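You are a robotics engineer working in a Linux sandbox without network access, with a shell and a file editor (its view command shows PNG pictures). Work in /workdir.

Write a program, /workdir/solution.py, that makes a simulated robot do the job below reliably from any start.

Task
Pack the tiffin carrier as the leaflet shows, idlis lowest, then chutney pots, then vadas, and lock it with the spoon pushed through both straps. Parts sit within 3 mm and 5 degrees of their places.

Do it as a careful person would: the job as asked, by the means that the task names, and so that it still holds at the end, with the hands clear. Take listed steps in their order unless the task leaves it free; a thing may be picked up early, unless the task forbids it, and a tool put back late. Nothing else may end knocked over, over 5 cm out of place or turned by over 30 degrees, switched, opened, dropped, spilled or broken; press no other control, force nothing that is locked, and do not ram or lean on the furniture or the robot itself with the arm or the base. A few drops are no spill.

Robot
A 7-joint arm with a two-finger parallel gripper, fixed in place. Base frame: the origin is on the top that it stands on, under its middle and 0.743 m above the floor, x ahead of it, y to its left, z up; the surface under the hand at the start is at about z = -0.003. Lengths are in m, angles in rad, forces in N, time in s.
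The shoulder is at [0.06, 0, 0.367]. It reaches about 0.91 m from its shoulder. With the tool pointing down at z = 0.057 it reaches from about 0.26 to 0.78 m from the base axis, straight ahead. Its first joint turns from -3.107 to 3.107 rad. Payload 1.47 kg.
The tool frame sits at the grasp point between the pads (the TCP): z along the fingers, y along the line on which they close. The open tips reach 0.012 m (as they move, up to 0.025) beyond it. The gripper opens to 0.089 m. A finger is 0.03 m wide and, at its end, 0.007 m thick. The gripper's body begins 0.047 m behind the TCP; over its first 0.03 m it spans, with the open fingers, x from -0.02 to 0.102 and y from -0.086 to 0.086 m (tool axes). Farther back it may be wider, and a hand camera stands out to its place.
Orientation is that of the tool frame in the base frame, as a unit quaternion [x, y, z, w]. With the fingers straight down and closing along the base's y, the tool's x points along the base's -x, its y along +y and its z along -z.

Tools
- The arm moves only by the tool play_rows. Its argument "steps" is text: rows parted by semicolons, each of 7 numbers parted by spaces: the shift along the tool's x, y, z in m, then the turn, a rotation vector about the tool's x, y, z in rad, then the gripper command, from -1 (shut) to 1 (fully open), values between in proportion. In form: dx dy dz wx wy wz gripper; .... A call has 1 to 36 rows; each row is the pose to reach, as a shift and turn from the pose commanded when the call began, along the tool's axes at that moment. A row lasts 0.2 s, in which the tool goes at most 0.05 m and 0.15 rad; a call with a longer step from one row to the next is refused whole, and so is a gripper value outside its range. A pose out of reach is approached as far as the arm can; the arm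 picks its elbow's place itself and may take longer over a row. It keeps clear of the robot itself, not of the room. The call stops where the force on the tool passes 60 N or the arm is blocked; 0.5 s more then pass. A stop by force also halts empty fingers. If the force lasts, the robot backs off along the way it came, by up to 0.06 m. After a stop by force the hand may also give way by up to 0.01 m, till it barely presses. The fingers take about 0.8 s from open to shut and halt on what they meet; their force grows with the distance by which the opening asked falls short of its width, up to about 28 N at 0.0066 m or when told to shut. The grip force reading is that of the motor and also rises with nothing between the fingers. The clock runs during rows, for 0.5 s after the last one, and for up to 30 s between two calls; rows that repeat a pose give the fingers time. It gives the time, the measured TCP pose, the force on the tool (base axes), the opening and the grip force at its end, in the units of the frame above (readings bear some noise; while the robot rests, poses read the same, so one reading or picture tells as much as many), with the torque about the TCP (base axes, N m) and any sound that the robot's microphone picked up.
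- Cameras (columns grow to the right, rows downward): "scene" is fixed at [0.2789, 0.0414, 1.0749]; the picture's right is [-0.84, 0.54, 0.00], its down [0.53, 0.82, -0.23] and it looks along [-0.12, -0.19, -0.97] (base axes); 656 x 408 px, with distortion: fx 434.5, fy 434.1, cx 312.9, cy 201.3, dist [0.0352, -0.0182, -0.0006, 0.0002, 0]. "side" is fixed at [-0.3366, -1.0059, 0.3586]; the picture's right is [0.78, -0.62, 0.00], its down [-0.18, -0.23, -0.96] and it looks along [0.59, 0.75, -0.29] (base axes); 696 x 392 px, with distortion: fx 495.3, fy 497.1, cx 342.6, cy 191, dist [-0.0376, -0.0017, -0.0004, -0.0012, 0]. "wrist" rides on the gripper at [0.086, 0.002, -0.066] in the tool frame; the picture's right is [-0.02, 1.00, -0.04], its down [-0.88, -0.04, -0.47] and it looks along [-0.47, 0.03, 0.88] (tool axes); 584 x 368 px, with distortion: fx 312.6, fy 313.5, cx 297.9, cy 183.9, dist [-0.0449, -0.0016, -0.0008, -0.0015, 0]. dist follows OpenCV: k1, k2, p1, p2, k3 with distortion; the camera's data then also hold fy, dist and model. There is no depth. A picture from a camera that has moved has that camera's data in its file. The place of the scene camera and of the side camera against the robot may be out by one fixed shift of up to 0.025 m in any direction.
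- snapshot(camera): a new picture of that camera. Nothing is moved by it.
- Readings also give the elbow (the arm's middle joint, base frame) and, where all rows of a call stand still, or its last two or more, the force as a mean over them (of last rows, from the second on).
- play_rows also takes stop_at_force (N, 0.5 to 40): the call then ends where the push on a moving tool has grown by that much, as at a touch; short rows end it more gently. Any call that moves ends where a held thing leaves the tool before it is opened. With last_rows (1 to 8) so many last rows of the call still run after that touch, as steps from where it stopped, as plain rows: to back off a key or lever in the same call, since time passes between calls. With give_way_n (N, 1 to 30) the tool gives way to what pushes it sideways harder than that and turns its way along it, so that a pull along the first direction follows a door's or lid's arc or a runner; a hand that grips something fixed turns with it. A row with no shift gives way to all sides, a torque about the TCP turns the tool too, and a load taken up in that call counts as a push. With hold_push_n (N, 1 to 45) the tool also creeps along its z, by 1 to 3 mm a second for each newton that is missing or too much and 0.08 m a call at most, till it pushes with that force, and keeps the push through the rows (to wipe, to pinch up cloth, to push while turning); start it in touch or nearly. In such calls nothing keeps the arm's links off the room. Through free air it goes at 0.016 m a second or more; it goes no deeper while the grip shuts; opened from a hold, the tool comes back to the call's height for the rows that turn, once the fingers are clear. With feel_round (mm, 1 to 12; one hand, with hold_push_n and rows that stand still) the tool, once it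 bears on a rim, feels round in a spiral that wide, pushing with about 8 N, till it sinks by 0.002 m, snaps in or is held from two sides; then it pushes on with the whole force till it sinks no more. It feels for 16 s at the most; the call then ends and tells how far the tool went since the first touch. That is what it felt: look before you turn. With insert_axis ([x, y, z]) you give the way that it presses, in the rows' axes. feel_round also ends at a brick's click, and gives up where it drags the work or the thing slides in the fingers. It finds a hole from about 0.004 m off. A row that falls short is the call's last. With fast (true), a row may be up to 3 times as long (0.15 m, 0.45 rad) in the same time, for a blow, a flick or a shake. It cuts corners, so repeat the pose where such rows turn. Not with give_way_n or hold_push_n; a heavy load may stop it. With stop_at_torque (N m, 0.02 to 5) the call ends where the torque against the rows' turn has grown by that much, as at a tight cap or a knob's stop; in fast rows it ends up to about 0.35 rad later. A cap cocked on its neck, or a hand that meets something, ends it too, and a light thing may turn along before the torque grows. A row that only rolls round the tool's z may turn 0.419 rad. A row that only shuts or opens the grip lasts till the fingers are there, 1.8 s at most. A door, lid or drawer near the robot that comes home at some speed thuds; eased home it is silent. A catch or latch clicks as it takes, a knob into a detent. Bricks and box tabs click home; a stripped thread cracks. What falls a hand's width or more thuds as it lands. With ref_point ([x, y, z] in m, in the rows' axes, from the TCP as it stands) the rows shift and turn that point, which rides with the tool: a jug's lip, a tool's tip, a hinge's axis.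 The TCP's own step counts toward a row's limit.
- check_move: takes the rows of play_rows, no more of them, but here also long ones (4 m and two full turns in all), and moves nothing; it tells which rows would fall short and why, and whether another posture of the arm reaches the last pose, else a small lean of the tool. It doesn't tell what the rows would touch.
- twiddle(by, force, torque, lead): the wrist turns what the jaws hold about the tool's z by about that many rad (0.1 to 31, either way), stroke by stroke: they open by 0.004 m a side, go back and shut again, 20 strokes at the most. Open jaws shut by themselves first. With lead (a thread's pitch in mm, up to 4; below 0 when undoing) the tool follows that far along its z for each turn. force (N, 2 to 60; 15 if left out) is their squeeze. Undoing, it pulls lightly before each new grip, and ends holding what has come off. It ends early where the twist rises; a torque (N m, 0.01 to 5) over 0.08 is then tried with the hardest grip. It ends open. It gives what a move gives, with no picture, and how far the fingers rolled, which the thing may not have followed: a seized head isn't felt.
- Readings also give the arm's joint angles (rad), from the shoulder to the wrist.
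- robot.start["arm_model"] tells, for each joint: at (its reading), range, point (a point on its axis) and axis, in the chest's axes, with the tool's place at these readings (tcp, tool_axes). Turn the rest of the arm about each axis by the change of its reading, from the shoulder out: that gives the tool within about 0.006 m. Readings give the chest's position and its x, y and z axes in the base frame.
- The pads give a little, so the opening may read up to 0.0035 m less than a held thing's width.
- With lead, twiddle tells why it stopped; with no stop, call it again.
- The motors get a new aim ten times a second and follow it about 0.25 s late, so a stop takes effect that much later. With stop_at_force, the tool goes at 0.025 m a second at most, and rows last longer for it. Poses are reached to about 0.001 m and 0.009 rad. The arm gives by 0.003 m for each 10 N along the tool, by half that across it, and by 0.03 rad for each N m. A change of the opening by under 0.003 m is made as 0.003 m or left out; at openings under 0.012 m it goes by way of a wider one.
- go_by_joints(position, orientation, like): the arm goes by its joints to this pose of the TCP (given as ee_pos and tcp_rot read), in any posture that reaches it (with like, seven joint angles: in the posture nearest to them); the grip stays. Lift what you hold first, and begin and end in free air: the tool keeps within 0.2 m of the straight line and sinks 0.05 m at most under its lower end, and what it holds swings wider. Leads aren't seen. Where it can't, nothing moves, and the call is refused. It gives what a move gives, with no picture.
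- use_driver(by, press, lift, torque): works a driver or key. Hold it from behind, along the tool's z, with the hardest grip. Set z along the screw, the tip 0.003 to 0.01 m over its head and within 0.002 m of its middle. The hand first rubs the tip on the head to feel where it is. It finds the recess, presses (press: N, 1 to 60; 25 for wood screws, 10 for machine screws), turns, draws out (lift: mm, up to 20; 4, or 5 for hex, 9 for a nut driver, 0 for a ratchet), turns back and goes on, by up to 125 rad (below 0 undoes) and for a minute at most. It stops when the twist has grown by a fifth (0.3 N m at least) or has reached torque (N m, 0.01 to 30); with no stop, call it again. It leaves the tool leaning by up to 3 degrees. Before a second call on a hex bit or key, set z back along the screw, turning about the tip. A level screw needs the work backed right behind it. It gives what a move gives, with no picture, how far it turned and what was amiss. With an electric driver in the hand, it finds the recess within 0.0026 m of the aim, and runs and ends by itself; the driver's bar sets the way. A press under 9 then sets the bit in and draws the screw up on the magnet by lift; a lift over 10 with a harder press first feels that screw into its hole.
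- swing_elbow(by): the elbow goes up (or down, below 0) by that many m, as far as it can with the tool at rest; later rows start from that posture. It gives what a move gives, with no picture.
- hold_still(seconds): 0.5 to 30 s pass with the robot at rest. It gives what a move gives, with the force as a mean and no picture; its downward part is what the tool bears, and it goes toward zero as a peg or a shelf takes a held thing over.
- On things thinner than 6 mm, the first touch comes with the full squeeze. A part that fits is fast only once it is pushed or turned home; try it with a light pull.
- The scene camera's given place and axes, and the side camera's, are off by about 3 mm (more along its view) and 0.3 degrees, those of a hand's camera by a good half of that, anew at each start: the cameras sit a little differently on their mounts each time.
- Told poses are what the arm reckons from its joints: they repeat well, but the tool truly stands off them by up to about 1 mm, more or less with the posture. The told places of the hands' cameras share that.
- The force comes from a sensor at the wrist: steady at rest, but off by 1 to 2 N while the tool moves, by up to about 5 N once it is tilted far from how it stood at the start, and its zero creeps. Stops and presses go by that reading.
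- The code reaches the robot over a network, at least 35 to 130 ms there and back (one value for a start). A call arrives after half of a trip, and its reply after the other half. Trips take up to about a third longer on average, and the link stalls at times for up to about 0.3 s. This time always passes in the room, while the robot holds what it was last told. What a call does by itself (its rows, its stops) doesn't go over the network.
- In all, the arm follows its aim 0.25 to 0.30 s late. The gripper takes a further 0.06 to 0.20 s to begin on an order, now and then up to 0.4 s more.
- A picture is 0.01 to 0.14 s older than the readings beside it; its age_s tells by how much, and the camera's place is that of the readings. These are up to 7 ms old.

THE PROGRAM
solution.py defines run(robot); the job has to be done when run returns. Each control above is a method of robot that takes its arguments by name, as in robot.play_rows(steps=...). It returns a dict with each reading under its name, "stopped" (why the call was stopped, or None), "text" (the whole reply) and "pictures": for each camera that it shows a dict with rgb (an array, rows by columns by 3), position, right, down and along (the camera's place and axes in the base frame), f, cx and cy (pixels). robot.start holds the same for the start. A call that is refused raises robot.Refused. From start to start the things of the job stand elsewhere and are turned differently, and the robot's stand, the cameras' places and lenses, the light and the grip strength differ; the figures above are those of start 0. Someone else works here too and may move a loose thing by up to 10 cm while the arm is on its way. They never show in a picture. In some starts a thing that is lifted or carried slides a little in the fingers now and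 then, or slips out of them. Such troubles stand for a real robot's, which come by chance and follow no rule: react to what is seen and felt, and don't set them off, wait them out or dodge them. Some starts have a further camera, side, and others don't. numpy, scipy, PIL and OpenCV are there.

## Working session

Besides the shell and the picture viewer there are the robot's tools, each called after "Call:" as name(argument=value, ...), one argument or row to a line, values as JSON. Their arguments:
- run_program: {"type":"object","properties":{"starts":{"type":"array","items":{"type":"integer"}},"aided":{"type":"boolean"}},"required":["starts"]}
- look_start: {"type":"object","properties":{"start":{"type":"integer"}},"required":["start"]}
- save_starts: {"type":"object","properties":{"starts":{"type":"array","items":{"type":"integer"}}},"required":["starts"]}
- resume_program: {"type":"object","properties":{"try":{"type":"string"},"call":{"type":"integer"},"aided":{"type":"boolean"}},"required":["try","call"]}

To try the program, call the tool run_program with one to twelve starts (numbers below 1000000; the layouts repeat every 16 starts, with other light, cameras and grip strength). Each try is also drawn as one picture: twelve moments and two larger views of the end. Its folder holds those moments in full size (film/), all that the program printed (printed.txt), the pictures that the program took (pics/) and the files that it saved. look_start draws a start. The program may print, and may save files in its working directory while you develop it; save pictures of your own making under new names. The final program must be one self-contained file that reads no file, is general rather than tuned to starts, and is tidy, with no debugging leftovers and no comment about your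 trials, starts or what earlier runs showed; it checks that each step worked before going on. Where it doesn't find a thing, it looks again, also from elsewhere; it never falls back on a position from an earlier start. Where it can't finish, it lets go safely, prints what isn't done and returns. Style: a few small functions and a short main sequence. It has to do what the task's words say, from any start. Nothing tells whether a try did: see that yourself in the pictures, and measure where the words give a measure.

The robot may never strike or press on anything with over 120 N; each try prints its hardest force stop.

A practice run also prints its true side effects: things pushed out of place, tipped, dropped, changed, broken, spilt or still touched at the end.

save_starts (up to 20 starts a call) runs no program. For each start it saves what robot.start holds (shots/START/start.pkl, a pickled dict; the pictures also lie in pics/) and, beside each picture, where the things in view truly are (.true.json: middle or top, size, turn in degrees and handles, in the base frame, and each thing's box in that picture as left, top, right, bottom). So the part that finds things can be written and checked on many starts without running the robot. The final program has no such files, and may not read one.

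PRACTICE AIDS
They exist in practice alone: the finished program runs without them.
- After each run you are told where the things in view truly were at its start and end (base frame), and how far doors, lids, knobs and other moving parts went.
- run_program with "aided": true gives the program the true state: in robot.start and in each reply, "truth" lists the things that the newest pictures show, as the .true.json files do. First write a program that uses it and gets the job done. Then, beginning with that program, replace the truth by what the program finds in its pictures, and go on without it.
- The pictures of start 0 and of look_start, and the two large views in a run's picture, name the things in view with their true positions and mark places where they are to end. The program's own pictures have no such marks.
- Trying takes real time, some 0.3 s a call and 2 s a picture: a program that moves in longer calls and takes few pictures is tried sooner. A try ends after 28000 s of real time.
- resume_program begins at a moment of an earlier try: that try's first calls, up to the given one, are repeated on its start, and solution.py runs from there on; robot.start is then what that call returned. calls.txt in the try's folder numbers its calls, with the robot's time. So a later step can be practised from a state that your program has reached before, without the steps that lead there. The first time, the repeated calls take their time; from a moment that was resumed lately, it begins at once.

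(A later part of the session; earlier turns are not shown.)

```bash
cd /workdir && cat src/shapes.py src/vision.py
```

```text
# Shapes are in nominal millimetres from the middle of a thing's foot; the true scale is measured.
# An edge is a set of rows: point, direction, the half widths of its rounding, and the side it is seen from.
BOTH, NEAR, FAR = 0, 1, -1
BINS = 12
RED, BROWN, PALE, DARK, LIGHT, GREEN, HOLE, PRINT = range(BINS, BINS + 8)
Shape = namedtuple("Shape", "edges patches body")


def ring(r, z, n=48, side=BOTH, rounding=(0, 0), x=0, squash=1.0):
    out, along = unit(np.arange(n) * 360 / n), unit(np.arange(n) * 360 / n + 90) * [1, squash, 1]
    return np.c_[r * out * [1, squash, 1] + [x, 0, z], along / span(along)[:, None], np.tile([*rounding, side], (n, 1))]


def line(a, b, n, side=BOTH, rounding=(0, 0)):
    way = np.subtract(b, a)
    return np.c_[a + (np.arange(n)[:, None] + 0.5) / n * way,
                 np.tile([*way / np.linalg.norm(way), *rounding, side], (n, 1))]


def box(x0, x1, y, z, nx, ny, side=BOTH):
    corners = [(x0, -y, z), (x1, -y, z), (x1, y, z), (x0, y, z), (x0, -y, z)]
    return np.vstack([line(a, b, n, side) for a, b, n in zip(corners, corners[1:], (nx, ny, nx, ny))])


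def twice(*edges):
    """The edges and their copies half a turn round."""
    edges = np.vstack(edges)
    return np.vstack([edges, edges * [-1, -1, 1, -1, -1, 1, 1, 1, 1]])


def open_fingers(grow):
    """Their outline as the hand's camera sees it, in the tool's axes."""
    tip, far, side = 11.7 + 1.5 * grow, -15.3 - 1.5 * grow, 51.9 + grow
    one = np.vstack([line((-10, 44.8, tip), (10, 44.8, tip), 10), line((far, 44.8, 5), (far, 44.8, -17), 8),
                     line((15.3, side, 6), (15.3, side, -3), 8), line((14.1, 47, tip), (14.1, 50, tip), 6)])
    return np.vstack([one, one * [1, -1, 1, 1, -1, 1, 1, 1, 1]])


def shape(edges, patches=(), body=()):
    patches = [np.c_[edge[:, :3], np.full(len(edge), colour)] for colour, edge in patches]
    return Shape(np.vstack(edges), np.vstack([np.zeros((0, 4)), *patches]), np.vstack(body or edges)[:, :3])


BASE = np.vstack([ring(67.3, 3.5), ring(61.2, 8.5, 32), ring(58, 4.5, 32, FAR)])
BOWL = ring(23, 14, 40, squash=17 / 23)
GRIP = twice(line((-34, 0, 42), (34, 0, 42), 12, rounding=(7, 7)), line((36, -5, 44), (36, 5, 44), 3))
FOOD = ("idli", "vada", "pot")
ROUND = {"tin": (60, 46), "lid": (62, 9), "idli": (21, 17), "vada": (23, 16), "pot": (23, 30)}
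SHAPES = {
    "tin": shape([ring(62.1, 45, rounding=(0.2, 1)), ring(59.4, 45.7, 24), ring(59.2, 6.6, 32, FAR), ring(61.5, 6.7, 32, NEAR)],
                 body=[ring(r, z, 100) for r in (58.5, 62) for z in (46, 34, 22)]),
    "lid": shape([ring(62.1, 6.7, 64, rounding=(0.2, 1.1)), ring(15, 27, 24)], body=[ring(62, 9, 100), ring(14, 28, 24)]),
    "base": shape([BASE], [(GREEN, ring(73, 0, 12))]),
    "frame": shape([BASE, twice(*[line((x, y, 20), (x, y, 169), 10) for x in (64.5, 67.5) for y in (-11, 11)],
                                *[line((x, -5, z), (x, 5, z), 4) for x in (64.5, 67.5) for z in (157, 175)])],
                   body=[twice(*[line((x, y, 0), (x, y, 178), 30) for x in (64.5, 67.5) for y in (-11, 0, 11)]),
                         ring(67, 4, 80), ring(61, 10, 80)]),
    "idli": shape([ring(14.4, 10, 32, rounding=(6.7, 7.5))], [(PALE, ring(11, 18, 10))],
                  [ring(21, 10, 36), ring(20.5, 13.3, 36), ring(18, 16.5, 24), ring(10, 19.5, 12)]),
    "vada": shape([ring(14, 10, 32, rounding=(10, 10))], [(BROWN, ring(15, 19, 12)), (HOLE, ring(1, 14, 6))],
                  [ring(24, 10, 36), ring(22.5, 15, 36), ring(16, 20, 24)]),
    "pot": shape([ring(22.5, 26.2, 32, rounding=(0.2, 3.7))], [(RED, ring(15, 30, 12)), (RED, ring(2, 30, 6))],
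                 [ring(23, z, 36) for z in (30, 20, 10)] + [ring(12, 30, 16)]),
    "handle": shape([box(-74, 74, 16.25, 3, 14, 5), twice(box(63.2, 68.8, 12.3, 4, 1, 4)), GRIP],
                    [(DARK, line((-33, 0, 42), (33, 0, 42), 15))],
                    [box(-74, 74, 16, 4, 30, 8), box(-42, 42, 7, 47, 20, 3), box(-52, 52, 9, 25, 20, 4)]),
    "spoon": shape([BOWL, line((-180, -4.5, 13), (-25, -4.5, 13), 24),
                    line((-25, 4.5, 13), (-180, 4.5, 13), 24)],
                   body=[BOWL, box(-189, -23, 4.5, 15, 40, 2)]),
    "bowl": shape([BOWL]),
    "grip": shape([GRIP], [(DARK, line((-33, 0, 42), (33, 0, 42), 16))]),
    "fingers": shape([open_fingers(0)], [(DARK, open_fingers(-0.8)), (LIGHT, open_fingers(0.8))]),
    "rim": shape([line((x, -100, 12), (x, 100, 12), 20) for x in (0, -4)],
                 [(GREEN, line((12, -100, 0), (12, 100, 0), 10)), (PALE, line((-3, -100, 12), (-3, 100, 12), 10))]),
    "leaflet": shape([line((0, -200, 2), (0, 200, 2), 20)],
                     [(GREEN, line((-12, -215, 0), (-12, 215, 0), 20))] +
                     [(GREEN, line((0, y, 0), (40, y, 0), 10)) for y in (-240, 240)] +
                     [(PRINT, line((z / 2, -215, z), (z / 2, 215, z), 20)) for z in (8, 60, 120)],
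                     [line((z / 2 - 5, -240, z), (z / 2 - 5, 240, z), 30) for z in range(0, 300, 15)] +
                     [line((120, -600, z), (120, 600, z), 40) for z in range(0, 600, 30)]),
}
ANY = np.zeros(1)
TELLS = {  # the part to look for, its turns, the turns of the whole, the least score
    "pot": ("pot", ANY, ANY, 0.45), "vada": ("vada", ANY, ANY, 0.48), "idli": ("idli", ANY, ANY, 0.52),
    "tin": ("tin", ANY, ANY, 0.22), "lid": ("lid", ANY, ANY, 0.27),
    "frame": ("base", ANY, np.arange(0, 180, 2.0), 0.3),
    "handle": ("grip", np.arange(0, 180, 10.0), np.arange(0, 180, 2.0), 0.3),
    "spoon": ("bowl", np.arange(0, 180, 20.0), np.arange(0, 360, 1.5), 0.35)}


class Thing:
    def __init__(self, kind, p, yaw=0.0, score=0.0):
        self.kind, self.p, self.axes, self.score = kind, np.array(p, float), turn(yaw), score
        self.parts = []

    def put(self, p, axes):
        """Sets its place, and takes its parts along."""
        change = Rotation.from_matrix(axes @ self.axes.T).as_matrix()
        for part in self.parts:
            part.put(p + change @ (part.p - self.p), change @ part.axes)
        self.p, self.axes = p, axes

    @property
    def yaw(self):
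        return heading(self.axes[:, 0])

    @property
    def tilt(self):
        return np.degrees(np.arccos(min(self.axes[2, 2], 1)))


def ramp(value, low, high):
    return np.clip((value - low) / (high - low), 0, 1)


def sample(image, pixels):
    pixels = pixels.astype(np.float32)
    return cv2.remap(image, pixels[..., 0], pixels[..., 1], cv2.INTER_LINEAR, borderMode=cv2.BORDER_REPLICATE)


def balance(rgb):
    """Gains that undo the light's colour cast, from a picture that mostly shows the green table."""
    red, green, _ = cv2.split(cv2.blur(np.float32(rgb) + 10, (5, 5)))
    return np.clip(0.79 / np.percentile(red / green, 22), 0.75, 1.2), 1, 1


class View:
    """A picture without its distortion, with maps of its edges by direction and of its colours."""

    def __init__(self, picture, arm, mount, gains):
        self.lens = np.array([[picture["f"], 0, picture["cx"]],
                              [0, picture.get("fy", picture["f"]), picture["cy"]], [0, 0, 1]])
        height, width = picture["rgb"].shape[:2]
        dist = np.array(picture.get("dist", np.zeros(5)), float)
        maps = cv2.initUndistortRectifyMap(self.lens, dist, None, self.lens, (width, height), cv2.CV_32FC1)
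        rgb = cv2.remap(np.asarray(picture["rgb"], np.uint8), *maps, cv2.INTER_CUBIC, borderMode=cv2.BORDER_REPLICATE)
        self.rgb = cv2.GaussianBlur(rgb.astype(np.float32), (0, 0), 0.7)
        self.tone = np.sqrt(self.rgb + 10)
        u, _, v = np.linalg.svd([picture["right"], picture["down"], picture["along"]])
        self.told = np.array(picture["position"]), u @ v
        self.tcp, self.tool = arm.p, arm.axes
        self.remount(mount)
        self.clear = np.pad(np.ones((height - 6, width - 6), np.uint8), 3)
        self.mask_hand(arm)
        self.maps = (np.concatenate([self.edge_maps(), self.colour_maps(gains)]) * 100).astype(np.int8)

    def remount(self, mount):
        """Corrects the told place and axes by a shift and a turn along the tool's axes."""
        self.p = self.told[0] + self.tool @ mount[:3]
        self.matrix = self.lens @ Rotation.from_rotvec(self.tool @ mount[3:]).apply(self.told[1])

    def project(self, points):
        q = (points - self.p) @ self.matrix.T
        return q[..., :2] / np.maximum(q[..., 2:], MM)

    def mask_hand(self, arm):
        for low, high in list(zip(*hand_boxes(arm.gap, arm.gap)))[:7]:
            corners = np.array(list(itertools.product(*zip(np.maximum(low, [-1, arm.gap / 2, -1]) - MM, high + MM))))
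            for mirror in ([1, 1, 1], [1, -1, 1]):
                hull = cv2.convexHull(self.project(arm.p + corners * mirror @ self.tool.T).astype(np.int32))
                cv2.fillConvexPoly(self.clear, hull, 0)

    def edge_maps(self):
        gx, gy = (cv2.Scharr(self.tone, cv2.CV_32F, i, 1 - i, scale=1 / 32) for i in (1, 0))
        a, b = (gx * gx - gy * gy).sum(2), (2 * gx * gy).sum(2)
        size = np.sqrt(np.hypot(a, b))
        ridge = size / np.hypot(cv2.dilate(size, np.ones((3, 3))), 2.5 * np.median(size) + 0.01)
        normal = np.arctan2(b, a) / 2
        fits = [np.sin(normal - np.float32(k * np.pi / BINS)) ** 2 for k in range(BINS)]
        return [ridge ** 2 * ((fit * fit) ** 2 - 0.27) / 0.73 for fit in fits]

    def colour_maps(self, gains):
        r, g, b = cv2.split((self.rgb + 10) * np.float32(gains))
        top, warm = np.maximum(np.maximum(r, g), b), (r - g) / (r + g)
        vivid = 1 - np.minimum(np.minimum(r, g), b) / top
        light = top / np.median(top)
        pale = ramp(vivid, 0.5, 0.35) * ramp(warm, -0.09, -0.04) * ramp(light, 0.5, 1.2)
        return [ramp(warm, 0.22, 0.36),
                ramp(warm, 0.08, 0.15) * ramp(warm, 0.48, 0.33) * ramp((g - b) / r, 0.03, 0.15),
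                pale,
                ramp(light, 0.85, 0.6) * ramp(vivid, 0.4, 0.25),
                ramp(light, 0.55, 0.75),
                ramp(warm, -0.03, -0.07),
                ramp(r / cv2.dilate(r, np.ones((15, 15))), 0.85, 0.6) * ramp(warm, -0.15, 0),
                ramp(cv2.erode(r, np.ones((25, 25))) / r, 0.9, 0.7) * pale]

    def cells(self, x, y):
        """Flat indices of pixels; those outside fall on the masked border."""
        height, width = self.clear.shape
        return np.clip(y + 0.5, 0, height - 1).astype(np.int32) * width + np.clip(x + 0.5, 0, width - 1).astype(np.int32)

    def shows(self, p, margin=0.0):
        x, y, z = self.matrix @ (p - self.p)
        height, width = self.clear.shape
        pad = 1.5 * margin * self.lens[0, 0]
        return z > 0.02 and -pad < x < width * z + pad and -pad < y < height * z + pad

    def misfit(self, points, way, reach):
        """For outline points: how many pixels off the nearest edge lies, pixels per metre of shift, and a weight."""
        normal, pixels = way[:, ::-1] * [-1, 1], self.project(points)
        steps = np.arange(-reach - 1, reach + 1.01, 0.25)
        across = pixels[:, None] + steps[:, None] * normal[:, None]
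        profile = sum(sample(self.tone, across + k * way[:, None]) for k in (-1.5, 0, 1.5)) / 3
        slope = cv2.GaussianBlur(np.linalg.norm(profile[:, 4:] - profile[:, :-4], axis=2), (5, 1), 1.2)
        before, mid, after, steps = slope[:, 1:-3], slope[:, 2:-2], slope[:, 3:-1], steps[4:-4]
        peaks = mid * (mid >= before) * (mid > after)
        best = np.argmax(np.sqrt(peaks) * np.exp(-0.7 * (steps / reach) ** 2), 1)
        strength = peaks[np.arange(len(best)), best]
        rates = np.stack([((self.project(points + d) - pixels) * normal).sum(1) for d in np.eye(3) * 1e-5], 1) / 1e-5
        return steps[best], rates, ramp(strength, 0.08, 0.4) * self.clear.take(self.cells(*pixels.T))


def robust_step(jacobian, errors, weights, offset, spread):
    """The change that best explains pixel errors, for unknowns that are offset from a guess of known spread."""
    step = np.zeros(len(spread))
    for width in (2.0, 1.0, 0.7, 0.5):
        weighted = jacobian.T * weights / (1 + ((errors - jacobian @ step) / width) ** 2)
        step = np.linalg.solve(weighted @ jacobian + np.diag(spread ** -2.0), weighted @ errors - offset / spread ** 2)
    return step


def square(half, step=MM, heights=(0,)):
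    ticks = np.arange(-round(half / step), round(half / step) + 1) * step
    return np.array(list(itertools.product(ticks, ticks, heights)))


class Eyes:
    """Finds things by laying their shapes over the hand camera's pictures."""

    def __init__(self, arm):
        self.arm, self.scale, self.mount, self.gains, self.things = arm, MM, np.zeros(6), None, []

    def all(self, *kinds):
        return [thing for thing in self.things if thing.kind in kinds]

    def look(self):
        self.arm.rest()
        picture = self.arm.robot.snapshot(camera="wrist")["pictures"]["wrist"]
        self.gains = self.gains or balance(picture["rgb"])
        return View(picture, self.arm, self.mount, self.gains)

    def look_round(self, p):
        """Three pictures from high above a point."""
        views = []
        for side, back, lean in ((80, 0.06, 0), (180, 0.0, 20), (280, 0.06, 0)):
            yaw = self.arm.bearing(p) + side
            with contextlib.suppress(Trouble):
                self.arm.travel(self.arm.gate(Pose(p - back * unit(yaw), yaw, lean)))
                views.append(self.look())
        return views

    def place(self, thing, points):
        return thing.p + np.asarray(points) * (MM if thing.kind in ("leaflet", "fingers") else self.scale) @ thing.axes.T

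    def local(self, thing, points):
        return (points - thing.p) @ thing.axes / self.scale

    def hidden(self, points, thing, view):
        """Which of a thing's points lie behind other round things or behind the handle."""
        hidden = np.zeros(len(points), bool)
        for other in self.all("handle", *ROUND):
            if other is thing or span(other.p - thing.p) > 0.25:
                continue
            q, eye = self.local(other, points), self.local(other, view.p)
            radius, height = ROUND.get(other.kind, (0, 42))
            for z in (6, height / 2, height):
                crossing = q + (eye - q) * (z - q[:, 2:]) / (eye[2] - q[:, 2:])
                if other.kind == "handle":
                    behind = np.all(abs(crossing[:, :2]) < (50, 9), 1)
                else:
                    behind = (span(crossing) < radius) != ((span(q) < radius) & (q[:, 2] > 3))
                hidden |= behind & (q[:, 2] < z)
        return hidden

    def outline(self, thing, view):
        """The points of a thing's edges that face the camera, and their directions in the picture."""
        if thing.parts:
            return map(np.vstack, zip(*[self.outline(part, view) for part in thing.parts if part.kind not in FOOD]))
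        edges = SHAPES[thing.kind].edges
        points, along, up = self.place(thing, edges[:, :3]), edges[:, 3:6] @ thing.axes.T, thing.axes[:, 2]
        out = np.cross(along, up)
        facing, above = ((view.p - points) * out).sum(1), (view.p - points) @ up
        a, b = edges[:, 6:8].T * self.scale
        graze = np.arctan2(-b * facing, a * above)
        points = points + (a * np.cos(graze))[:, None] * out + (b * np.sin(graze))[:, None] * up
        shown = (edges[:, 8] == BOTH) | (edges[:, 8] * facing > 0.08 * above)
        if thing in self.things:
            shown &= ~self.hidden(points, thing, view)
        points, along = points[shown], along[shown]
        way = view.project(points + along * MM / 10) - view.project(points)
        return points, way / (span(way)[:, None] + 1e-12)

    def match(self, thing, views, shifts=np.zeros((1, 3))):
        """How well the pictures show the thing at each shift, from 0 to about 1."""
        edges, patches, _ = SHAPES[thing.kind]
        found, seen = np.zeros((2, len(shifts)))
        for view in views:
            points, way = self.outline(thing, view)
            layers = np.r_[np.round(heading(way) / 180 * BINS) % BINS, patches[:, 3]].astype(np.int32)
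            points = np.vstack([points, self.place(thing, patches[:, :3])])
            x, y, z = map(np.add.outer, np.float32(view.matrix @ shifts.T), np.float32(view.matrix @ (points - view.p).T))
            z = np.maximum(z, 1e-6)
            cells = view.cells(x / z, y / z)
            clear = view.clear.take(cells) | (thing.kind == "fingers")
            found += (view.maps.take(cells + layers * view.clear.size) * clear).sum(1) / 100
            seen += clear.sum(1)
        return found / (seen + 0.15 * (len(edges) + len(patches)))

    def fit(self, things, views, spread, reaches=(3, 2, 1.5), calibrate=False):
        """Fits things to the edges, and with calibrate the camera's mount and the scale, too.

        The spread tells how far they may shift (mm, level and up) and turn (degrees, tilt and yaw)."""
        own = np.repeat(np.r_[np.multiply(spread[:2], MM), np.radians(spread[2:])], [2, 1, 2, 1])
        spread = np.r_[np.repeat([0.3 * MM, 0.02 * MM, 0.004, 0.05], [2, 1, 3, 1]) * calibrate, np.tile(own, len(things))] + 1e-8
        offset = np.zeros(len(spread))
        for reach in reaches:
            rows = [np.zeros((0, len(spread) + 2))]
            for (k, thing), view in itertools.product(enumerate(things), views):
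                points, way = self.outline(thing, view)
                if view.clear.take(view.cells(*view.project(points).T)).any():
                    errors, rates, weights = view.misfit(points, way, reach)
                    rows.append(np.c_[-rates @ view.tool, np.cross(rates, points - view.p) @ view.tool,
                                      ((points - thing.p) * rates).sum(1),
                                      np.kron(np.eye(len(things))[k], np.c_[rates, np.cross(points - thing.p, rates)]),
                                      errors, weights])
            rows = np.vstack(rows)
            step = robust_step(rows[:, :-2], rows[:, -2], rows[:, -1], offset, spread)
            offset += step
            for thing, own in zip(things, step[7:].reshape(-1, 6)):
                thing.put(thing.p + own[:3], Rotation.from_rotvec(own[3:]).as_matrix() @ thing.axes)
            if calibrate:
                self.mount, self.scale = self.mount + step[:6], self.scale * (1 + step[6])
                for view in views:
                    view.remount(self.mount)
        for thing in things:
            thing.score = self.match(thing, views)[0]

    def fit_crease(self, thing, view):
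        """Centres a pale thing on pale ground by the crease in which its shading ends."""
        (points, way), shifts, tone = self.outline(thing, view), square(0.007, 0.3 * MM), view.tone.sum(2)
        pixels, normal = view.project(points + shifts[:, None]), way[:, ::-1] * [-1, 1]
        bends = np.diff([sample(tone, pixels + k * normal) for k in (-2.25, -0.75, 0.75, 2.25)], 2, axis=0)
        sharpness = np.hypot(np.maximum(bends.mean(0), 0), 0.7 * (bends[1] - bends[0]))
        thing.p = thing.p + shifts[np.sqrt(sharpness).sum(1).argmax()]
        log('crease', thing, true_of(thing))  #DBG

    def search(self, kind, views, centre, radius, step=0.003, yaws=(0.0,), keep=1, apart=0.03):
        """The likeliest places, well apart, for a thing of this kind within a radius of the centre."""
        shifts, found = square(min(radius, 15 * step), step), []
        for tile in centre + square(radius, 31 * step):
            showing = [view for view in views if view.shows(tile, 25 * step)]
            for yaw in yaws if showing and span(tile - centre) < radius + 15 * step else ():
                scores = self.match(Thing(kind, tile, yaw), showing, shifts)
                for _ in range(min(keep, 3)):
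                    best = scores.argmax()
                    found.append(Thing(kind, tile + shifts[best], yaw, scores[best]))
                    scores = scores * (span(shifts - shifts[best]) > apart)
        return best_apart(found, keep, apart)

    def covers(self, thing, p):
        """Whether a known thing takes up this place."""
        q = self.local(thing, p)
        if thing.kind in ROUND:
            return span(q) < ROUND[thing.kind][0] + 8 and -8 < q[2] < (4 if thing.kind == "tin" else 12)
        return q[0] > 0 and abs(q[1]) < 300 if thing.kind == "leaflet" else thing.kind == "spoon" and span(q) < 25

    def find(self, kind, views, centre, radius, count=1):
        """Up to so many things of a kind that are not yet known: first by a telling part, then by the whole shape."""
        part, coarse, fine, least = TELLS[kind]
        found = []
        for guess in self.search(part, views, centre, radius, yaws=coarse, keep=count + 24):
            if not any(self.covers(other, guess.p) for other in self.things):
                found += self.search(kind, views, guess.p, 0.004, 0.002, fine)
                self.fit(found[-1:], views, (5, 3, 0, 5))
        return best_apart([thing for thing in found if thing.score > least], count, 0.03)

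    def find_mount(self, views):
        """Measures where the camera sits by the outline of the open fingers."""
        shifts = np.array(list(itertools.product(np.arange(-7, 7.1, 0.5) * MM, repeat=3)))
        scores, fingers = 0, Thing("fingers", UP)
        for view in views:
            fingers.p, fingers.axes = view.tcp, view.tool
            scores = scores + self.match(fingers, [view], shifts @ view.tool.T)
        self.mount[:3] -= shifts[np.argsort(scores)[-8:]].mean(0)
        for view in views:
            view.remount(self.mount)

    def find_tray(self, views, centre):
        """The four rims of the tray round a point."""
        trays, steps = [], np.arange(0.04, 0.26, 0.001)[:, None]
        for yaws in np.arange(90)[:, None] + [0.0, 90, 180, 270]:
            scores = [self.match(Thing("rim", centre, yaw), views, steps * unit(yaw)) for yaw in yaws]
            trays.append([Thing("rim", centre + steps[s.argmax()] * unit(yaw), yaw, s.max()) for s, yaw in zip(scores, yaws)])
        return max(trays, key=lambda rims: sum(rim.score for rim in rims))


def best_apart(things, keep, apart):
    kept = []
    for thing in sorted(things, key=lambda t: -t.score):
        if len(kept) < keep and all(span(thing.p - other.p) > apart for other in kept):
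            kept.append(thing)
    return kept
```

```bash
cd /workdir && cat src/dbg.py; cat t41.py; ls -la /tmp/s0.txt /tmp/s1.txt; ps aux | grep t41 | head; cat lg; cat fin; cat rs
```

```text
import pickle, time, traceback
LIMIT = 99
import warnings; warnings.simplefilter("error", RuntimeWarning)
_log = open('log.txt', 'w', buffering=1)
np.set_printoptions(precision=4, suppress=True, linewidth=200)
def log(*a): print(*a, file=_log)
class Spy:
    def __init__(s, r): s.r = r; s.start = r.start; s.Refused = r.Refused; s.n = 0; s.k = 0; s.last = r.start; s.truth = r.start.get('truth'); pickle.dump(dict(r.start), open('start.pkl', 'wb'))
    def __getattr__(s, name):
        def f(**kw):
            s.k += 1
            try: o = getattr(s.r, name)(**kw)
            except s.Refused as e:
                s.k -= 1; log('   #%d REFUSED' % s.k, name, e); raise
            if o.get('truth'): s.truth = o['truth']
            if name == 'snapshot':
                c = dict(o['pictures'][kw['camera']]); l = s.last
                c.update(ee=l['ee_pos'], rot=l['tcp_rot'], truth=o.get('truth'), q=l['joint angles'], gap=l['finger_gap'], cam=kw['camera'], call=s.k)
                pickle.dump(c, open('s%03d.pkl' % s.n, 'wb')); log('   #%d snap s%03d' % (s.k, s.n)); s.n += 1
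            elif 'ee_pos' in o:
                s.last = o; A = Rotation.from_quat(o['tcp_rot']).as_matrix()
                log('   #%d' % s.k, name[:4], kw['steps'].count(';') + 1 if 'steps' in kw else '', *['%s=%s' % (k[:7], v) for k, v in kw.items() if k not in ('steps', 'seconds', 'like', 'position', 'orientation')], 't%.0f' % o['time_s'], np.round(np.array(o['ee_pos']) * 1000, 1),
                    'y%.1f l%.1f r%.1f' % (wrap(heading(A[:, 1]) - 90), np.degrees(np.arctan2(A[2, 0], -A[2, 2])), np.degrees(A[2, 1])), 'F', o.get('mean force', o['force']), 'M', o['moment'], 'g%.1f/%.1f' % (o['finger_gap'] * 1000, o['finger_force']),
                    *(['q', np.round(o['joint angles'], 1)] if name != 'hold_still' else []), o['stopped'] or '', *[k for k in o if k.startswith(('out of', 'sound', 'hear'))], *[l for l in o['text'].split('\n') if 'thud' in l or 'click' in l])
            else: log('   #%d' % s.k, name, o['text'][:300])
            return o
        return f
_run = run
def run(robot):
    global SPY
    SPY = Spy(robot); t = time.process_time()
    try: _run(SPY)
    except Exception: log(traceback.format_exc()); print(traceback.format_exc()[-200:])
    log('cpu', time.process_time() - t)
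Thing.__repr__ = lambda s: '%s%s y%.1f t%.1f s%.2f' % (s.kind, np.round(s.p * 1000, 1), s.yaw, s.tilt, s.score)
def true_of(t):
    c = [(np.array([*q['centre'][:2], q['foot_top_z'][0]]), q) for q in SPY.truth or [] if q['name'].split()[-1] == t.kind]
    if not c: return 'no truth'
    p, q = min(c, key=lambda c: np.linalg.norm(c[0] - t.p))
    return 'ERR %s tilt%s' % (np.round((t.p - p) * 1000, 1), q['tilt']) + (' dyaw%.1f' % wrap(t.yaw - q['yaw'], 180) if t.kind in ('frame', 'handle') else '')
def report(b):
    SPY.truth = SPY.start.get('truth')
    for t in b.things: log('stock', t, true_of(t))
    log('scale', b.scale * 1000, [q['size'][2] / .175 for q in SPY.truth or [] if 'frame' in q['name']], 'table', b.table, 'mount', b.mount * 1000, [[round(r.score, 2) for r in t] for t in b.trays])
    pickle.dump(dict(things=[vars(t) for t in b.things], trays=[[vars(r) for r in t] for t in b.trays], scale=b.scale, mount=b.mount, table=b.table), open('bench.pkl', 'wb'))
def result(b, t, place, off):
    T = SPY.truth or []; f = [q for q in T if 'frame' in q['name']]; s = ''
    if f and t.kind != 'spoon':
        f = f[0]; yaw = b.frame.yaw + wrap(f['yaw'] - b.frame.yaw, 180); goal = np.array([*f['centre'][:2], f['foot_top_z'][0]]) + turn(yaw) @ place * f['size'][2] / 175
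        c = [(np.array([*q['centre'][:2], q['foot_top_z'][0]]) - goal, q['tilt']) for q in T if q['name'].split()[-1] == t.kind]
        if c: d, tilt = min(c, key=lambda c: np.linalg.norm(c[0])); s = 'TRUE %s %.1f tilt%s' % (np.round(d * 1000, 1), np.linalg.norm(d) * 1000, tilt)
    log('AGAIN' if t in b.packed else 'RESULT', t.kind, 'seen', np.round(off * 1000, 1), '%.1f' % (np.linalg.norm(off) * 1000), s)
def save_state(k):
    b = k.bench; log('STATE', SPY.k)
    pickle.dump(dict(things=[vars(t) for t in b.things], trays=[[vars(r) for r in t] for t in b.trays], scale=b.scale, mount=b.mount, table=b.table, packed=[b.things.index(t) for t in b.packed], hold=k.hold, held=k.held and b.things.index(k.held), places={b.things.index(t): p for t, p in k.places.items()}, model=SPY.start.get('arm_model')), open('state%d.pkl' % SPY.k, 'wb'))
def load_state(robot, path):
    d = pickle.load(open('/workdir/runs/' + path, 'rb')); robot.start.setdefault('arm_model', d['model']); k = Packer(robot); b = k.bench
    def th(q): t = Thing('x', UP); vars(t).update(q); return t
    b.things = [th(q) for q in d['things']]; b.trays = [[th(q) for q in t] for t in d['trays']]; b.scale, b.mount, b.table = d['scale'], d['mount'], d['table']
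    for i in d['packed']: b.load(b.things[i]) if hasattr(b, 'load') else b.packed.append(b.things[i])
    k.hold = d['hold']; k.held = d['held'] and b.things[d['held']]; k.arm.opening = 0 if k.held else OPEN; k.places = {b.things[i]: p for i, p in d['places'].items()}; k.last_thing = None
    return k
# survey replay on all starts (does not overwrite bench.pkl)
from t40 import *
for n,run in sorted(surveys().items())[int(sys.argv[1])::2]:
    st=L(f'/workdir/runs/{run}/start.pkl'); b=m.Bench(m.Arm(types.SimpleNamespace(start=st))); b.arm.grip=lambda o:None; k=[0]
    def lr(p):
        if k[0]>=9: raise m.Trouble()
        k[0]+=3; return pics(run,b.mount,range(k[0]-3,k[0]))
    b.look_round=lr
    try: b.survey()
    except m.Trouble: print(n,'MISSING',b.missing()); continue
    l=b.all('leaflet')[0]; TT=things(st.get('truth') or truth(n))
    e=max(min(m.span(t.p-q.p) for q in TT if q.kind==t.kind) for t in b.all(*m.ROUND,'frame','handle'))*1000
    print(n,'g%.2f e%.1f'%(m.balance(L(f'runs/{run}/s000.pkl')['rgb'])[0],e),*['%s%.0f'%(k[0],100*min(t.score for t in b.all(k))) for k in m.COUNTS],'L%.0f y%.0f'%(100*l.score,m.wrap(l.yaw-b.arm.bearing(b.frame.p))),'(%.0f %.0f)'%tuple(((b.frame.p-l.p)@l.axes*1000)[:2]),'rim%.0f'%(100*min(r.score for r in b.trays[0])),flush=True)
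-rw-r--r-- 1 agent agent 0 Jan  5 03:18 /tmp/s0.txt
-rw-r--r-- 1 agent agent 0 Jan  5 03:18 /tmp/s1.txt
agent    11544  0.0  0.0   4320  2640 ?        S    03:18   0:00 grep t41
#!/bin/bash
# lg run from to: the log between call numbers, compact (Q=1 keeps joints, M=1 moments, H=1 holds)
f=$(ls -d /workdir/runs/$1*|head -1)/log.txt
awk -v a=$2 -v b=$3 '{if(match($0,/^   #[0-9]+/)) k=substr($0,5)+0; if(k>=a&&k<=b)print}' $f | grep -v -E "check_move every|squeeze|${H:+XXX} hold t" | sed -E "s/; the commanded pose is now the measured one//; s/${M:+XXX} M \[[^]]*\]//; s/${Q:+XXX} q \[[^]]*\]//; s/ t[0-9]+ / /; s/ r-?0\.[0-4]//; s/ tilt0//; s/ t0\.0//; s/stopped in row ([0-9]+).*as much as was asked.*/TOUCH\1/; s/stop_at=/@/; s/ +/ /g; s/\[ /[/g; s/ \]/]/g" | cut -c1-${W:-170}
#!/usr/bin/env python3
# fin RUN: true errors of all parts at the last aided picture
import sys,glob,pickle,numpy as np,re
L=(("idli",33,(45,135,225,315)),("pot",31,(30,150,270)),("vada",31,(30,150,270)))
u=lambda a:np.array([np.cos(np.radians(a)),np.sin(np.radians(a)),0])
for d in sorted(glob.glob(f'/workdir/runs/{sys.argv[1]}*'),key=lambda s:int(s.split('start')[1])):
    T=None
    for f in sorted(glob.glob(d+'/s[0-9]*.pkl'))[::-1]:
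        T=pickle.load(open(f,'rb'))['truth']
        if T and any('frame' in q['name'] for q in T): break
    if not T: continue
    F=[q for q in T if 'frame' in q['name']][0]; s=F['size'][2]/175; o=np.array([*F['centre'][:2],F['foot_top_z'][0]]); best=None
    for y in (F['yaw'],F['yaw']+180):
        P=[]
        for i,(k,r,A) in enumerate(L): P+=[('tin',np.array([0,0,4+40*i]))]+[(k,r*u(a+y)+[0,0,10+40*i]) for a in A]
        P+=[('lid',np.array([0,0,124])),('handle',np.array([0,0,152]))]; R=[]
        for k,p in P:
            c=[(np.linalg.norm(np.array(q['centre'])-[0,0,q['size'][2]/2]-o-p*s)*1000,q['tilt']) for q in T if q['name'].endswith(k)]
            R.append((k[0],*min(c,default=(99,0))))
        if not best or sum(r[1] for r in R)<sum(r[1] for r in best): best=R
    print(d.split('start')[1]+':',*['%s%.1f%s'%(k,e,'t%d'%t if t>1 else '') if e<60 else k+'-' for k,e,t in best])
#!/usr/bin/env python3
import sys,glob,re
for d in sorted(glob.glob(f'/workdir/runs/{sys.argv[1]}*'),key=lambda s:int(s.split('start')[1])):
    out=[]
    for l in open(d+'/log.txt'):
        g=re.match(r'RESULT (\w+) seen \[.*?\] (\S+)(?: TRUE \[.*?\] (\S+))?',l)
        if g: out.append(g[1][0]+g[2]+('/'+g[3] if g[3] else ''))
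        if l.startswith('TROUBLE'): out.append('!')
        if l.startswith('SLID'): out.append('~')
        if l.startswith('NUDGE'): out.append('>')
    print(d.split('start')[1]+':',' '.join(out))
```

```bash
cd /workdir && grep -n -E "^(sides|stock (spoon|frame|leaflet)|scale)" runs/041_start25/log.txt | cut -c1-200; Q=1 W=200 ./lg 041_start25 786 935 | cut -c1-200 | head -130
```

```text
48:stock frame[ 343.7 -365.9   -0.1] y130.5 t0.0 s0.44 ERR [ 0.7 -0.9 -0.1] tilt0 dyaw0.5
49:stock leaflet[ 523.6 -356.    -0.1] y0.0 t0.0 s0.78 no truth
50:stock spoon[233.9  17.3   3.9] y86.4 t0.0 s0.51 no truth
57:scale 0.9252946088275656 [0.9257142857142858] table -0.00012097589857735678 mount [-0.7007 -0.9935  1.9424 -1.7877 -4.4831 -1.083 ] [[np.float64(0.39), np.float64(0.42), np.float64(0.43), np.float6
58:sides {np.int64(0): 51.0, np.int64(-23): 61.8, np.int64(23): 59.0, np.int64(180): 51.1, np.int64(157): 66.1, np.int64(203): 69.4}
1263:sides {np.int64(0): 52.8, np.int64(-23): 61.8, np.int64(23): 59.3}
 #786 play 3 [367.3 -312.2 272.1] y64.5 l18.0 F [0.6, 0.5, -0.5] g88.8/0.0 q [-0.6 -0.1 -0. 2.3 -0.4 0.9 1.6] 
 #787 hold [367.3 -312.2 272.1] y64.5 l18.0 F [0.67, 0.41, -0.5] g88.8/0.2 
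 #788 snap s083
track frame[342.5 -365. -0.1] y130.4 s0.40 by [-0.3 -0.1 0.] ERR [0.5 -1. -0.1] dyaw0.4 was0.40 +12
track frame[342.5 -365. -0.1] y130.4 s0.32 by [0. 0. -0.] ERR [0.5 -1. -0.1] dyaw0.4 was0.32 +0
track tin[341.7 -363.8 77.6] y60.1 s0.43 by [0. -0. 0.] ERR [0.7 -0.8 0.6] was0.42 +0
track vada[315.6 -355.2 83.2] y175.6 s0.74 by [0.1 0. -0.] ERR [0.6 -1.2 0.2] was0.73 +0
AGAIN vada seen [0.6 -0.4 -0.] 0.7 TRUE [-0. 0.2 -0.3] 0.4
track vada[347.9 -391.9 83.2] y-4.6 s0.76 by [0.3 0.2 -0.] ERR [0.9 -0.9 0.2] was0.75 +0
RESULT vada seen [0.6 0.7 -0.] 0.9 TRUE [0. 1.3 -0.3] 1.3
STATE 788
PLAN vada[295.6 6.1 3.9] y-0.0 s0.79 c4.9 [0. 0. 0.0043 -6. 0.0435] [180. 0.014 270. 0.]
 #789 play 1 [367.3 -312.2 272.2] y64.5 l18.0 F [0.71, 0.43, -0.56] g57.5/0.0 q [-0.6 -0.1 -0. 2.3 -0.4 0.9 1.6] 
 #790 play 3 [367.6 -311.9 329.7] y64.5 l18.0 F [0.5, 0.6, -0.9] g57.5/0.0 q [-0.6 -0.2 -0. 2.2 -0.4 1. 1.6] 
 #791 go_b [339.8 7.9 330.] y180.0 l-6.0 F [0.5, 0.4, -0.4] g57.5/0.0 q [0.8 -0.8 -0.7 2.5 -0.4 1.4 0.4] 
 #793 play 4 [298.2 5.2 250.2] y179.8 l-6.0 F [0.5, 0.4, -0.8] g57.5/0.0 q [0.7 -0.8 -0.7 2.8 -0.5 1.2 0.5] 
 #794 play 5 [297.5 5.6 131.] y179.9 l-6.2 F [0.4, 0.3, -0.2] g57.5/0.1 q [0.9 -0.4 -1. 2.9 -0.6 0.6 0.5] 
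 #795 hold [298. 5.7 131.4] y179.9 l-6.0 F [0.5, 0.52, -0.17] g57.5/0.1 
 #796 snap s084
track vada[295.8 5.8 3.9] y-0.0 s0.70 by [0.2 -0.3 -0.] ERR [1.8 -0.2 0.9] was0.68 +0
 #797 play 1 [298. 5.6 131.4] y179.9 l-6.0 F [0.5, 0.5, -0.2] g57.5/0.0 q [0.9 -0.4 -1. 2.9 -0.6 0.6 0.5] 
 #798 play 14 @3 [298.4 5.6 61.6] y179.9 l-6.1 F [0.7, 0.1, -0.6] g57.5/0.0 q [1. 0.2 -0.8 2.9 0.7 0.3 -0.5] 
 #799 hold [298.3 5.7 61.8] y179.9 l-6.1 F [0.6, 0.09, -0.65] g57.5/0.1 
 #800 snap s085
track vada[295.9 6. 3.9] y-0.0 s0.70 by [0.1 0.2 -0.] ERR [1.9 -0. 0.9] was0.65 +0
 #801 play 1 [298.3 5.7 61.8] y179.9 l-6.1 F [0.6, 0.0, -0.7] g57.5/0.0 q [1. 0.2 -0.8 2.9 0.7 0.3 -0.5] 
 #802 play 11 @3 [298.6 5.9 31.6] y179.9 l-6.1 F [0.2, 0.3, -0.6] g57.5/0.1 q [0.7 0.4 -0.4 2.8 1.1 0.2 -0.8] 
 #803 play 1 [298.7 6. 31.6] y179.9 l-6.1 F [0.27, 0.4, -0.46] g43.7/1.4 q [0.7 0.4 -0.4 2.8 1.1 0.2 -0.8] 
 #804 hold [298.7 6. 31.6] y179.9 l-6.1 F [0.34, 0.42, -0.42] g43.7/1.0 
 #805 hold [298.7 6. 31.6] y179.9 l-6.1 F [0.31, 0.46, -0.42] g43.7/0.8 
 #806 hold [298.7 6. 31.6] y179.9 l-6.1 F [0.28, 0.45, -0.41] g43.7/1.7 
 #807 hold [298.7 6. 31.6] y179.9 l-6.1 F [0.3, 0.43, -0.43] g43.7/1.7 
 #808 play 1 [298.7 6. 31.5] y179.9 l-6.1 F [0.32, 0.42, -0.55] g48.3/0.1 q [0.7 0.4 -0.4 2.8 1.1 0.2 -0.8] 
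 #809 play 1 [298.7 5.9 31.6] y179.9 l-6.1 F [0.31, 0.45, -0.37] g43.3/2.1 q [0.7 0.4 -0.4 2.8 1.1 0.2 -0.8] 
 #810 hold [298.7 5.9 31.6] y179.9 l-6.1 F [0.3, 0.4, -0.26] g43.3/1.9 
 #811 hold [298.7 5.9 31.6] y179.9 l-6.1 F [0.34, 0.41, -0.24] g43.3/2.3 
 #812 hold [298.7 5.9 31.6] y179.9 l-6.1 F [0.35, 0.44, -0.25] g43.3/1.7 
 #813 hold [298.7 5.9 31.6] y179.9 l-6.1 F [0.35, 0.44, -0.26] g43.3/1.9 
 #814 play 7 [298.6 6.5 91.3] y179.8 l-6.0 F [0.5, 0.5, -0.6] g43.3/2.0 q [1.3 -0.2 -1.4 3. -0.5 0.4 0.3] 
 #815 play 7 [298.7 5.6 250.3] y179.8 l-5.8 F [0.8, 0.3, -0.6] g43.3/2.4 q [0.8 -0.9 -0.7 2.8 -0.5 1.2 0.5] 
 #816 play 4 [340.1 7.5 329.9] y179.8 l-6.0 F [0.5, 0.3, -0.6] g43.3/1.8 q [0.9 -0.8 -0.7 2.5 -0.4 1.4 0.5] 
 #817 go_b [361.4 -347.9 329.2] y40.5 l-6.0 F [0.6, 0.3, -0.5] g43.3/2.2 q [-0.8 -0. -0.1 2.1 0.1 1.1 1.5] 
 #819 play 5 [363. -347.1 220.7] y40.7 l-5.9 F [0.6, 0.7, -0.5] g43.3/1.8 q [-0.8 0.1 -0.1 2.2 0.2 0.8 1.4] 
 #820 hold [362.8 -346.9 220.4] y40.7 l-5.9 F [0.61, 0.38, -0.35] g43.3/2.3 
 #821 snap s086
track vada[365. -344.4 192.7] y-139.2 t0.1 s0.70 by [0.1 0.7 0.1] ERR [0. -0.4 0.7] was0.55 +0
shows 0.32 ERR [0.5 -1. -0.1] dyaw0.4
 #822 play 4 [361.2 -347.2 201.] y40.7 l-5.9 F [0.5, 0.1, -0.5] g43.3/1.7 q [-0.8 0.2 -0.1 2.2 0.2 0.7 1.4] 
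 #823 play 14 @2.5 [362.8 -347.4 131.6] y40.7 l-5.9 F [0.4, 0.3, -0.8] g43.3/2.2 q [-0.9 0.3 -0. 2.3 0.2 0.6 1.4] 
 #824 play 14 @1.5 [361.5 -347.7 111.4] y40.7 l-5.9 F [0.6, 0.3, 0.3] g43.3/1.9 q [-0.9 0.4 -0. 2.3 0.2 0.5 1.4] TOUCH14
 #825 hold [361.5 -347.7 111.4] y40.7 l-5.9 F [0.66, 0.29, 0.23] g43.3/2.3 
 #826 snap s087
LOW 0.0 ERR [-0.4 -1. 0.7]
 #827 play 1 [361.4 -347.7 111.3] y40.7 l-5.9 F [0.54, 0.3, -0.11] g48.1/0.2 q [-0.9 0.4 -0. 2.3 0.2 0.5 1.4] 
 #828 hold [361.5 -347.7 111.3] y40.7 l-5.9 F [0.52, 0.33, -0.19] g48.1/0.1 
 #829 hold [361.5 -347.7 111.3] y40.7 l-5.9 F [0.53, 0.34, -0.19] g48.1/0.1 
 #830 snap s088
FELL ERR [-0.4 -1. 0.7]
 #831 play 3 [361. -347.8 141.] y40.5 l-5.9 F [0.6, 0.6, -0.4] g48.1/0.0 q [-0.9 0.3 -0. 2.3 0.2 0.6 1.4] 
 #832 play 5 [360.9 -347.7 250.7] y40.5 l-5.9 F [0.6, 0.2, -0.6] g48.1/0.1 q [-0.8 0.1 -0.1 2.2 0.1 0.9 1.4] 
 #833 play 1 [361.2 -347.8 250.2] y40.7 l-5.8 F [0.63, 0.22, -0.59] g88.8/0.0 q [-0.8 0.1 -0.1 2.2 0.1 0.9 1.4] 
 pose c0.1 294 [0.055 0. 0.26 18. 0.089]
 #834 play 4 [361.2 -348.2 330.5] y40.5 l-5.9 F [0.8, 0.4, -0.6] g88.8/0.0 q [-0.8 -0. -0.1 2.1 0.1 1.1 1.5] 
 #835 go_b [367.6 -312.1 329.9] y64.4 l18.0 F [0.8, 0.2, -0.5] g88.8/0.2 q [-0.7 -0.2 0.1 2.2 -0.4 1. 1.5] 
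 #837 play 3 [368.1 -311.8 271.7] y64.2 l18.0 F [0.8, 0.2, -0.1] g88.8/0.0 q [-0.7 -0.1 0.1 2.3 -0.4 0.9 1.6] 
 #838 hold [368.2 -311.5 271.9] y64.2 l17.8 F [0.81, 0.25, -0.21] g88.8/0.0 
 #839 snap s089
track frame[342.5 -364.8 -0.1] y130.5 s0.41 by [0. 0.2 0.] ERR [0.5 -0.8 -0.1] dyaw0.5 was0.39 +13
track frame[342.5 -364.8 -0.1] y130.5 s0.36 by [0.1 -0. -0.] ERR [0.5 -0.8 -0.1] dyaw0.5 was0.36 +0
track tin[341.7 -363.6 77.6] y60.1 s0.41 by [-0. 0. 0.] ERR [0.7 -0.6 0.6] was0.41 +0
track vada[315.6 -355.1 83.2] y175.7 s0.74 by [-0. -0.1 -0.] ERR [0.6 -1.1 0.2] was0.74 +0
AGAIN vada seen [0.5 -0.5 -0.] 0.7 TRUE [-0. 0.2 -0.3] 0.4
track vada[347.9 -391.8 83.2] y-4.6 s0.75 by [-0. -0.1 -0.] ERR [0.9 -0.8 0.2] was0.76 +0
AGAIN vada seen [0.6 0.6 -0.] 0.8 TRUE [0. 1.3 -0.3] 1.3
track vada[364.7 -345.3 83.2] y-139.2 s0.72 by [1.1 0.7 -0.] ERR [0.7 -0.3 0.2] was0.57 +0
RESULT vada seen [0.8 0.3 -0.] 0.8 TRUE [0. 0.6 -0.3] 0.6
STATE 839
PLAN lid[293.3 -759.9 3.9] y-0.0 s0.35 c3.3 [-0.0033 0. 0.0197 33. 0.0296] [110. 0.014 0. 0.]
 #840 play 1 [368.2 -311.5 271.8] y64.2 l17.8 F [0.81, 0.23, -0.19] g44.1/0.1 q [-0.7 -0.1 0.1 2.3 -0.4 0.9 1.6] 
 #841 play 3 [368.5 -311.6 330.2] y64.2 l17.9 F [0.7, 0.2, -0.2] g44.1/0.1 q [-0.7 -0.2 0.1 2.2 -0.4 1. 1.5] 
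 #842 go_b [289.7 -750.5 329.7] y110.2 l32.9 F [0.4, 0.3, -0.3] g44.1/0.1 q [-1.3 0.8 0. 1.2 0.1 0.6 -0.1] 
 #844 play 8 [290.3 -750.3 144.] y110.1 l33.0 F [0.8, 0.7, -0.4] g44.1/0.1 q [-1.3 1. 0. 1.3 0.1 0.3 -0.1] 
 #845 hold [290.3 -750.4 143.] y110.1 l33.0 F [0.66, 0.53, -0.38] g44.1/0.1 
 #846 snap s090
track lid[291.8 -759.5 3.9] y-0.0 s0.40 by [-1.5 0.5 -0.] ERR [-0.2 -1.5 -0.1] was0.21 +0
 #847 play 1 [288.2 -750.4 144.2] y110.1 l33.0 F [0.8, 0.6, -0.8] g44.1/0.0 q [-1.3 1. 0. 1.3 0.1 0.3 -0.1] 
 #848 play 14 @3 [288.7 -749.5 74.6] y110.1 l33.0 F [0.9, 0.6, -0.5] g44.1/0.0 q [-1.3 1.2 0. 1.2 0.1 0.2 -0.1] 
 #849 hold [288.6 -749.5 74.7] y110.1 l33.0 F [0.81, 0.6, -0.52] g44.1/0.0 
 #850 snap s091
track lid[291.6 -759.6 3.9] y-0.0 s0.34 by [-0.2 -0.1 -0.] ERR [-0.4 -1.6 -0.1] was0.29 +0
 #851 play 1 [287.2 -749.5 74.6] y110.1 l33.0 F [0.6, 0.4, -0.4] g44.1/0.1 q [-1.3 1.2 0. 1.2 0.1 0.2 -0.1] 
 #852 play 11 @3 [288.3 -750.5 44.1] y110.1 l33.0 F [0.9, 0.5, -0.3] g44.1/0.0 q [-1.3 1.3 0. 1.1 0.1 0.2 -0.1] 
 #853 play 1 [288.3 -750.6 44.3] y110.1 l33.0 F [0.89, 0.49, -0.27] g29.6/25.6 q [-1.3 1.3 0. 1.1 0.1 0.2 -0.1] 
 #854 play 7 [288.6 -750.7 104.3] y110.1 l32.9 F [1.1, 0.3, -0.9] g29.6/25.3 q [-1.3 1.1 0. 1.2 0.1 0.2 -0.1] 
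 #855 play 10 [288.1 -750.1 329.2] y110.1 l32.9 F [1.0, 0.5, -1.3] g29.6/24.6 q [-1.3 0.8 -0. 1.2 0.1 0.6 -0.1] 
 #856 go_b [335.8 -356.1 330.] y130.4 l32.8 F [0.8, 0.2, -1.2] g29.6/24.9 q [0.1 -0.6 -1. 2.6 -1. 0.5 0.7] 
 #858 play 4 [335.4 -359. 231.9] y130.3 l32.9 F [0.9, 0.3, -1.2] g29.6/24.9 q [0.2 -0.2 -1.3 2.6 -1.1 0. 0.8] 
 #859 hold [335.7 -358.8 232.2] y130.3 l33.0 F [0.75, 0.43, -0.9] g29.6/25.0 
 #860 snap s092
track lid[341.7 -366.2 192.] y20.2 t1.1 s0.57 by [-0.2 -0.2 0.3] ERR [-0.3 -1.2 1.] was0.47 +0
shows 0.00 ERR [0.5 -0.8 -0.1] dyaw0.5
 pose c0.1 294 [0.055 0. 0.34 0. 0.089]
 #861 play 4 [336.4 -358.1 330.7] y130.4 l32.8 F [0.9, 0.4, -1.4] g29.6/24.4 q [0.1 -0.6 -1. 2.6 -1. 0.6 0.7] 
 #862 go_b [366. -314.8 351.7] y64.7 l0.1 F [0.6, 0.2, -1.1] g29.6/25.1 q [-0.8 -0.1 0. 2.1 -0. 1.2 1.2] 
 #864 hold [365.8 -314.9 351.8] y64.7 l0.2 F [0.64, 0.15, -1.25] g29.6/24.7 
 #865 snap s093
track frame[342.9 -364.8 -0.1] y130.5 s0.31 by [0.3 0. 0.] ERR [0.9 -0.8 -0.1] dyaw0.5 was0.30 +14
track frame[343.4 -364.5 -0.1] y130.8 s0.29 by [0.5 0.3 0.] ERR [1.4 -0.5 -0.1] dyaw0.8 was0.26 +0
track tin[341.4 -364.6 77.6] y60.1 s0.30 by [-0.6 -1. 0.] ERR [0.4 -1.6 0.6] was0.34 +0
 #866 go_b [337. -356.3 329.6] y130.8 l32.9 F [0.8, 0.4, -1.1] g29.6/25.2 q [-0.9 -0.4 -0. 2.6 0.1 0.3 -0.1] 
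 #868 play 4 [336.3 -356.9 232.1] y130.6 l32.8 F [0.8, 0.2, -0.9] g29.6/25.7 q [-0.6 -0.1 -0.3 2.7 0.3 -0.1 -0.3] 
 #869 hold [336.6 -357.2 232.7] y130.6 l32.8 F [0.78, 0.22, -0.95] g29.6/25.5 
 #870 snap s094
track lid[342.7 -364.4 192.2] y20.5 t1.2 s0.58 by [-0. -0.2 -0.1] ERR [0.7 -1.4 1.2] was0.54 +0
shows 0.00 ERR [1.4 -0.5 -0.1] dyaw0.8
 #871 play 4 [336.7 -357.2 214.2] y130.6 l32.8 F [0.7, 0.5, -1.0] g29.6/25.0 q [0.1 -0.1 -1. 2.7 0.2 -0.2 -0.2] 
 #872 hold [336.9 -357.1 214.2] y130.6 l32.8 F [0.72, 0.54, -1.05] g29.6/24.5 
 #873 play 1 [336.8 -357.5 219.3] y130.7 l32.9 F [0.9, 0.6, -0.9] g29.6/24.6 q [-0.1 -0.1 -0.8 2.7 0.3 -0.1 -0.3] 
 #874 play 1 [335.9 -357.3 218.9] y130.7 l32.8 F [0.8, 0.3, -1.1] g29.6/24.8 q [-0.1 -0.1 -0.8 2.7 0.3 -0.1 -0.3] 
 #875 play 14 @3 [336. -357.2 164.] y130.8 l33.1 F [0.9, 0.1, -1.1] g29.6/24.9 q [1.5 -0.2 -2.4 2.7 0.4 -0.4 -0.5] 
 #876 play 9 @5 [335.7 -358. 155.7] y130.8 l33.1 F [0.2, 0.8, 1.6] g29.6/25.0 q [1.6 -0.3 -2.4 2.7 0.4 -0.4 -0.5] 
 #877 hold [335.7 -358. 155.7] y130.8 l33.1 F [0.51, 0.36, 1.69] g29.6/25.0 
seat 0.6 [0.5 0.4 2.7]
 #878 hold [335.7 -358. 155.6] y130.8 l33.1 F [0.83, 0.03, 1.9] g29.6/25.0 
 #879 play 1 [335.6 -357.8 154.2] y130.8 l33.1 F [0.73, 0.4, 0.47] g41.6/0.0 q [1.6 -0.3 -2.4 2.7 0.4 -0.4 -0.5] 
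 #880 hold [335.7 -357.9 154.4] y130.8 l33.1 F [0.69, 0.5, -0.22] g41.6/0.1 
 #881 play 4 [335.3 -357.7 183.9] y130.8 l33.1 F [0.5, 0.4, -0.3] g41.6/0.1 q [1.4 -0.1 -2.2 2.7 0.4 -0.3 -0.4] 
 #882 play 3 [335.3 -357.8 250.5] y130.7 l32.9 F [0.7, 0.2, -0.8] g41.6/0.1 q [0. -0.3 -1.1 2.6 -1. 0.1 0.7] 
 #883 play 1 [335.6 -357.9 250.9] y130.7 l33.0 F [0.75, 0.44, -0.33] g88.8/0.2 q [0. -0.3 -1.1 2.6 -1. 0.1 0.7] 
 pose c0.1 294 [0.055 0. 0.26 18. 0.089]
```

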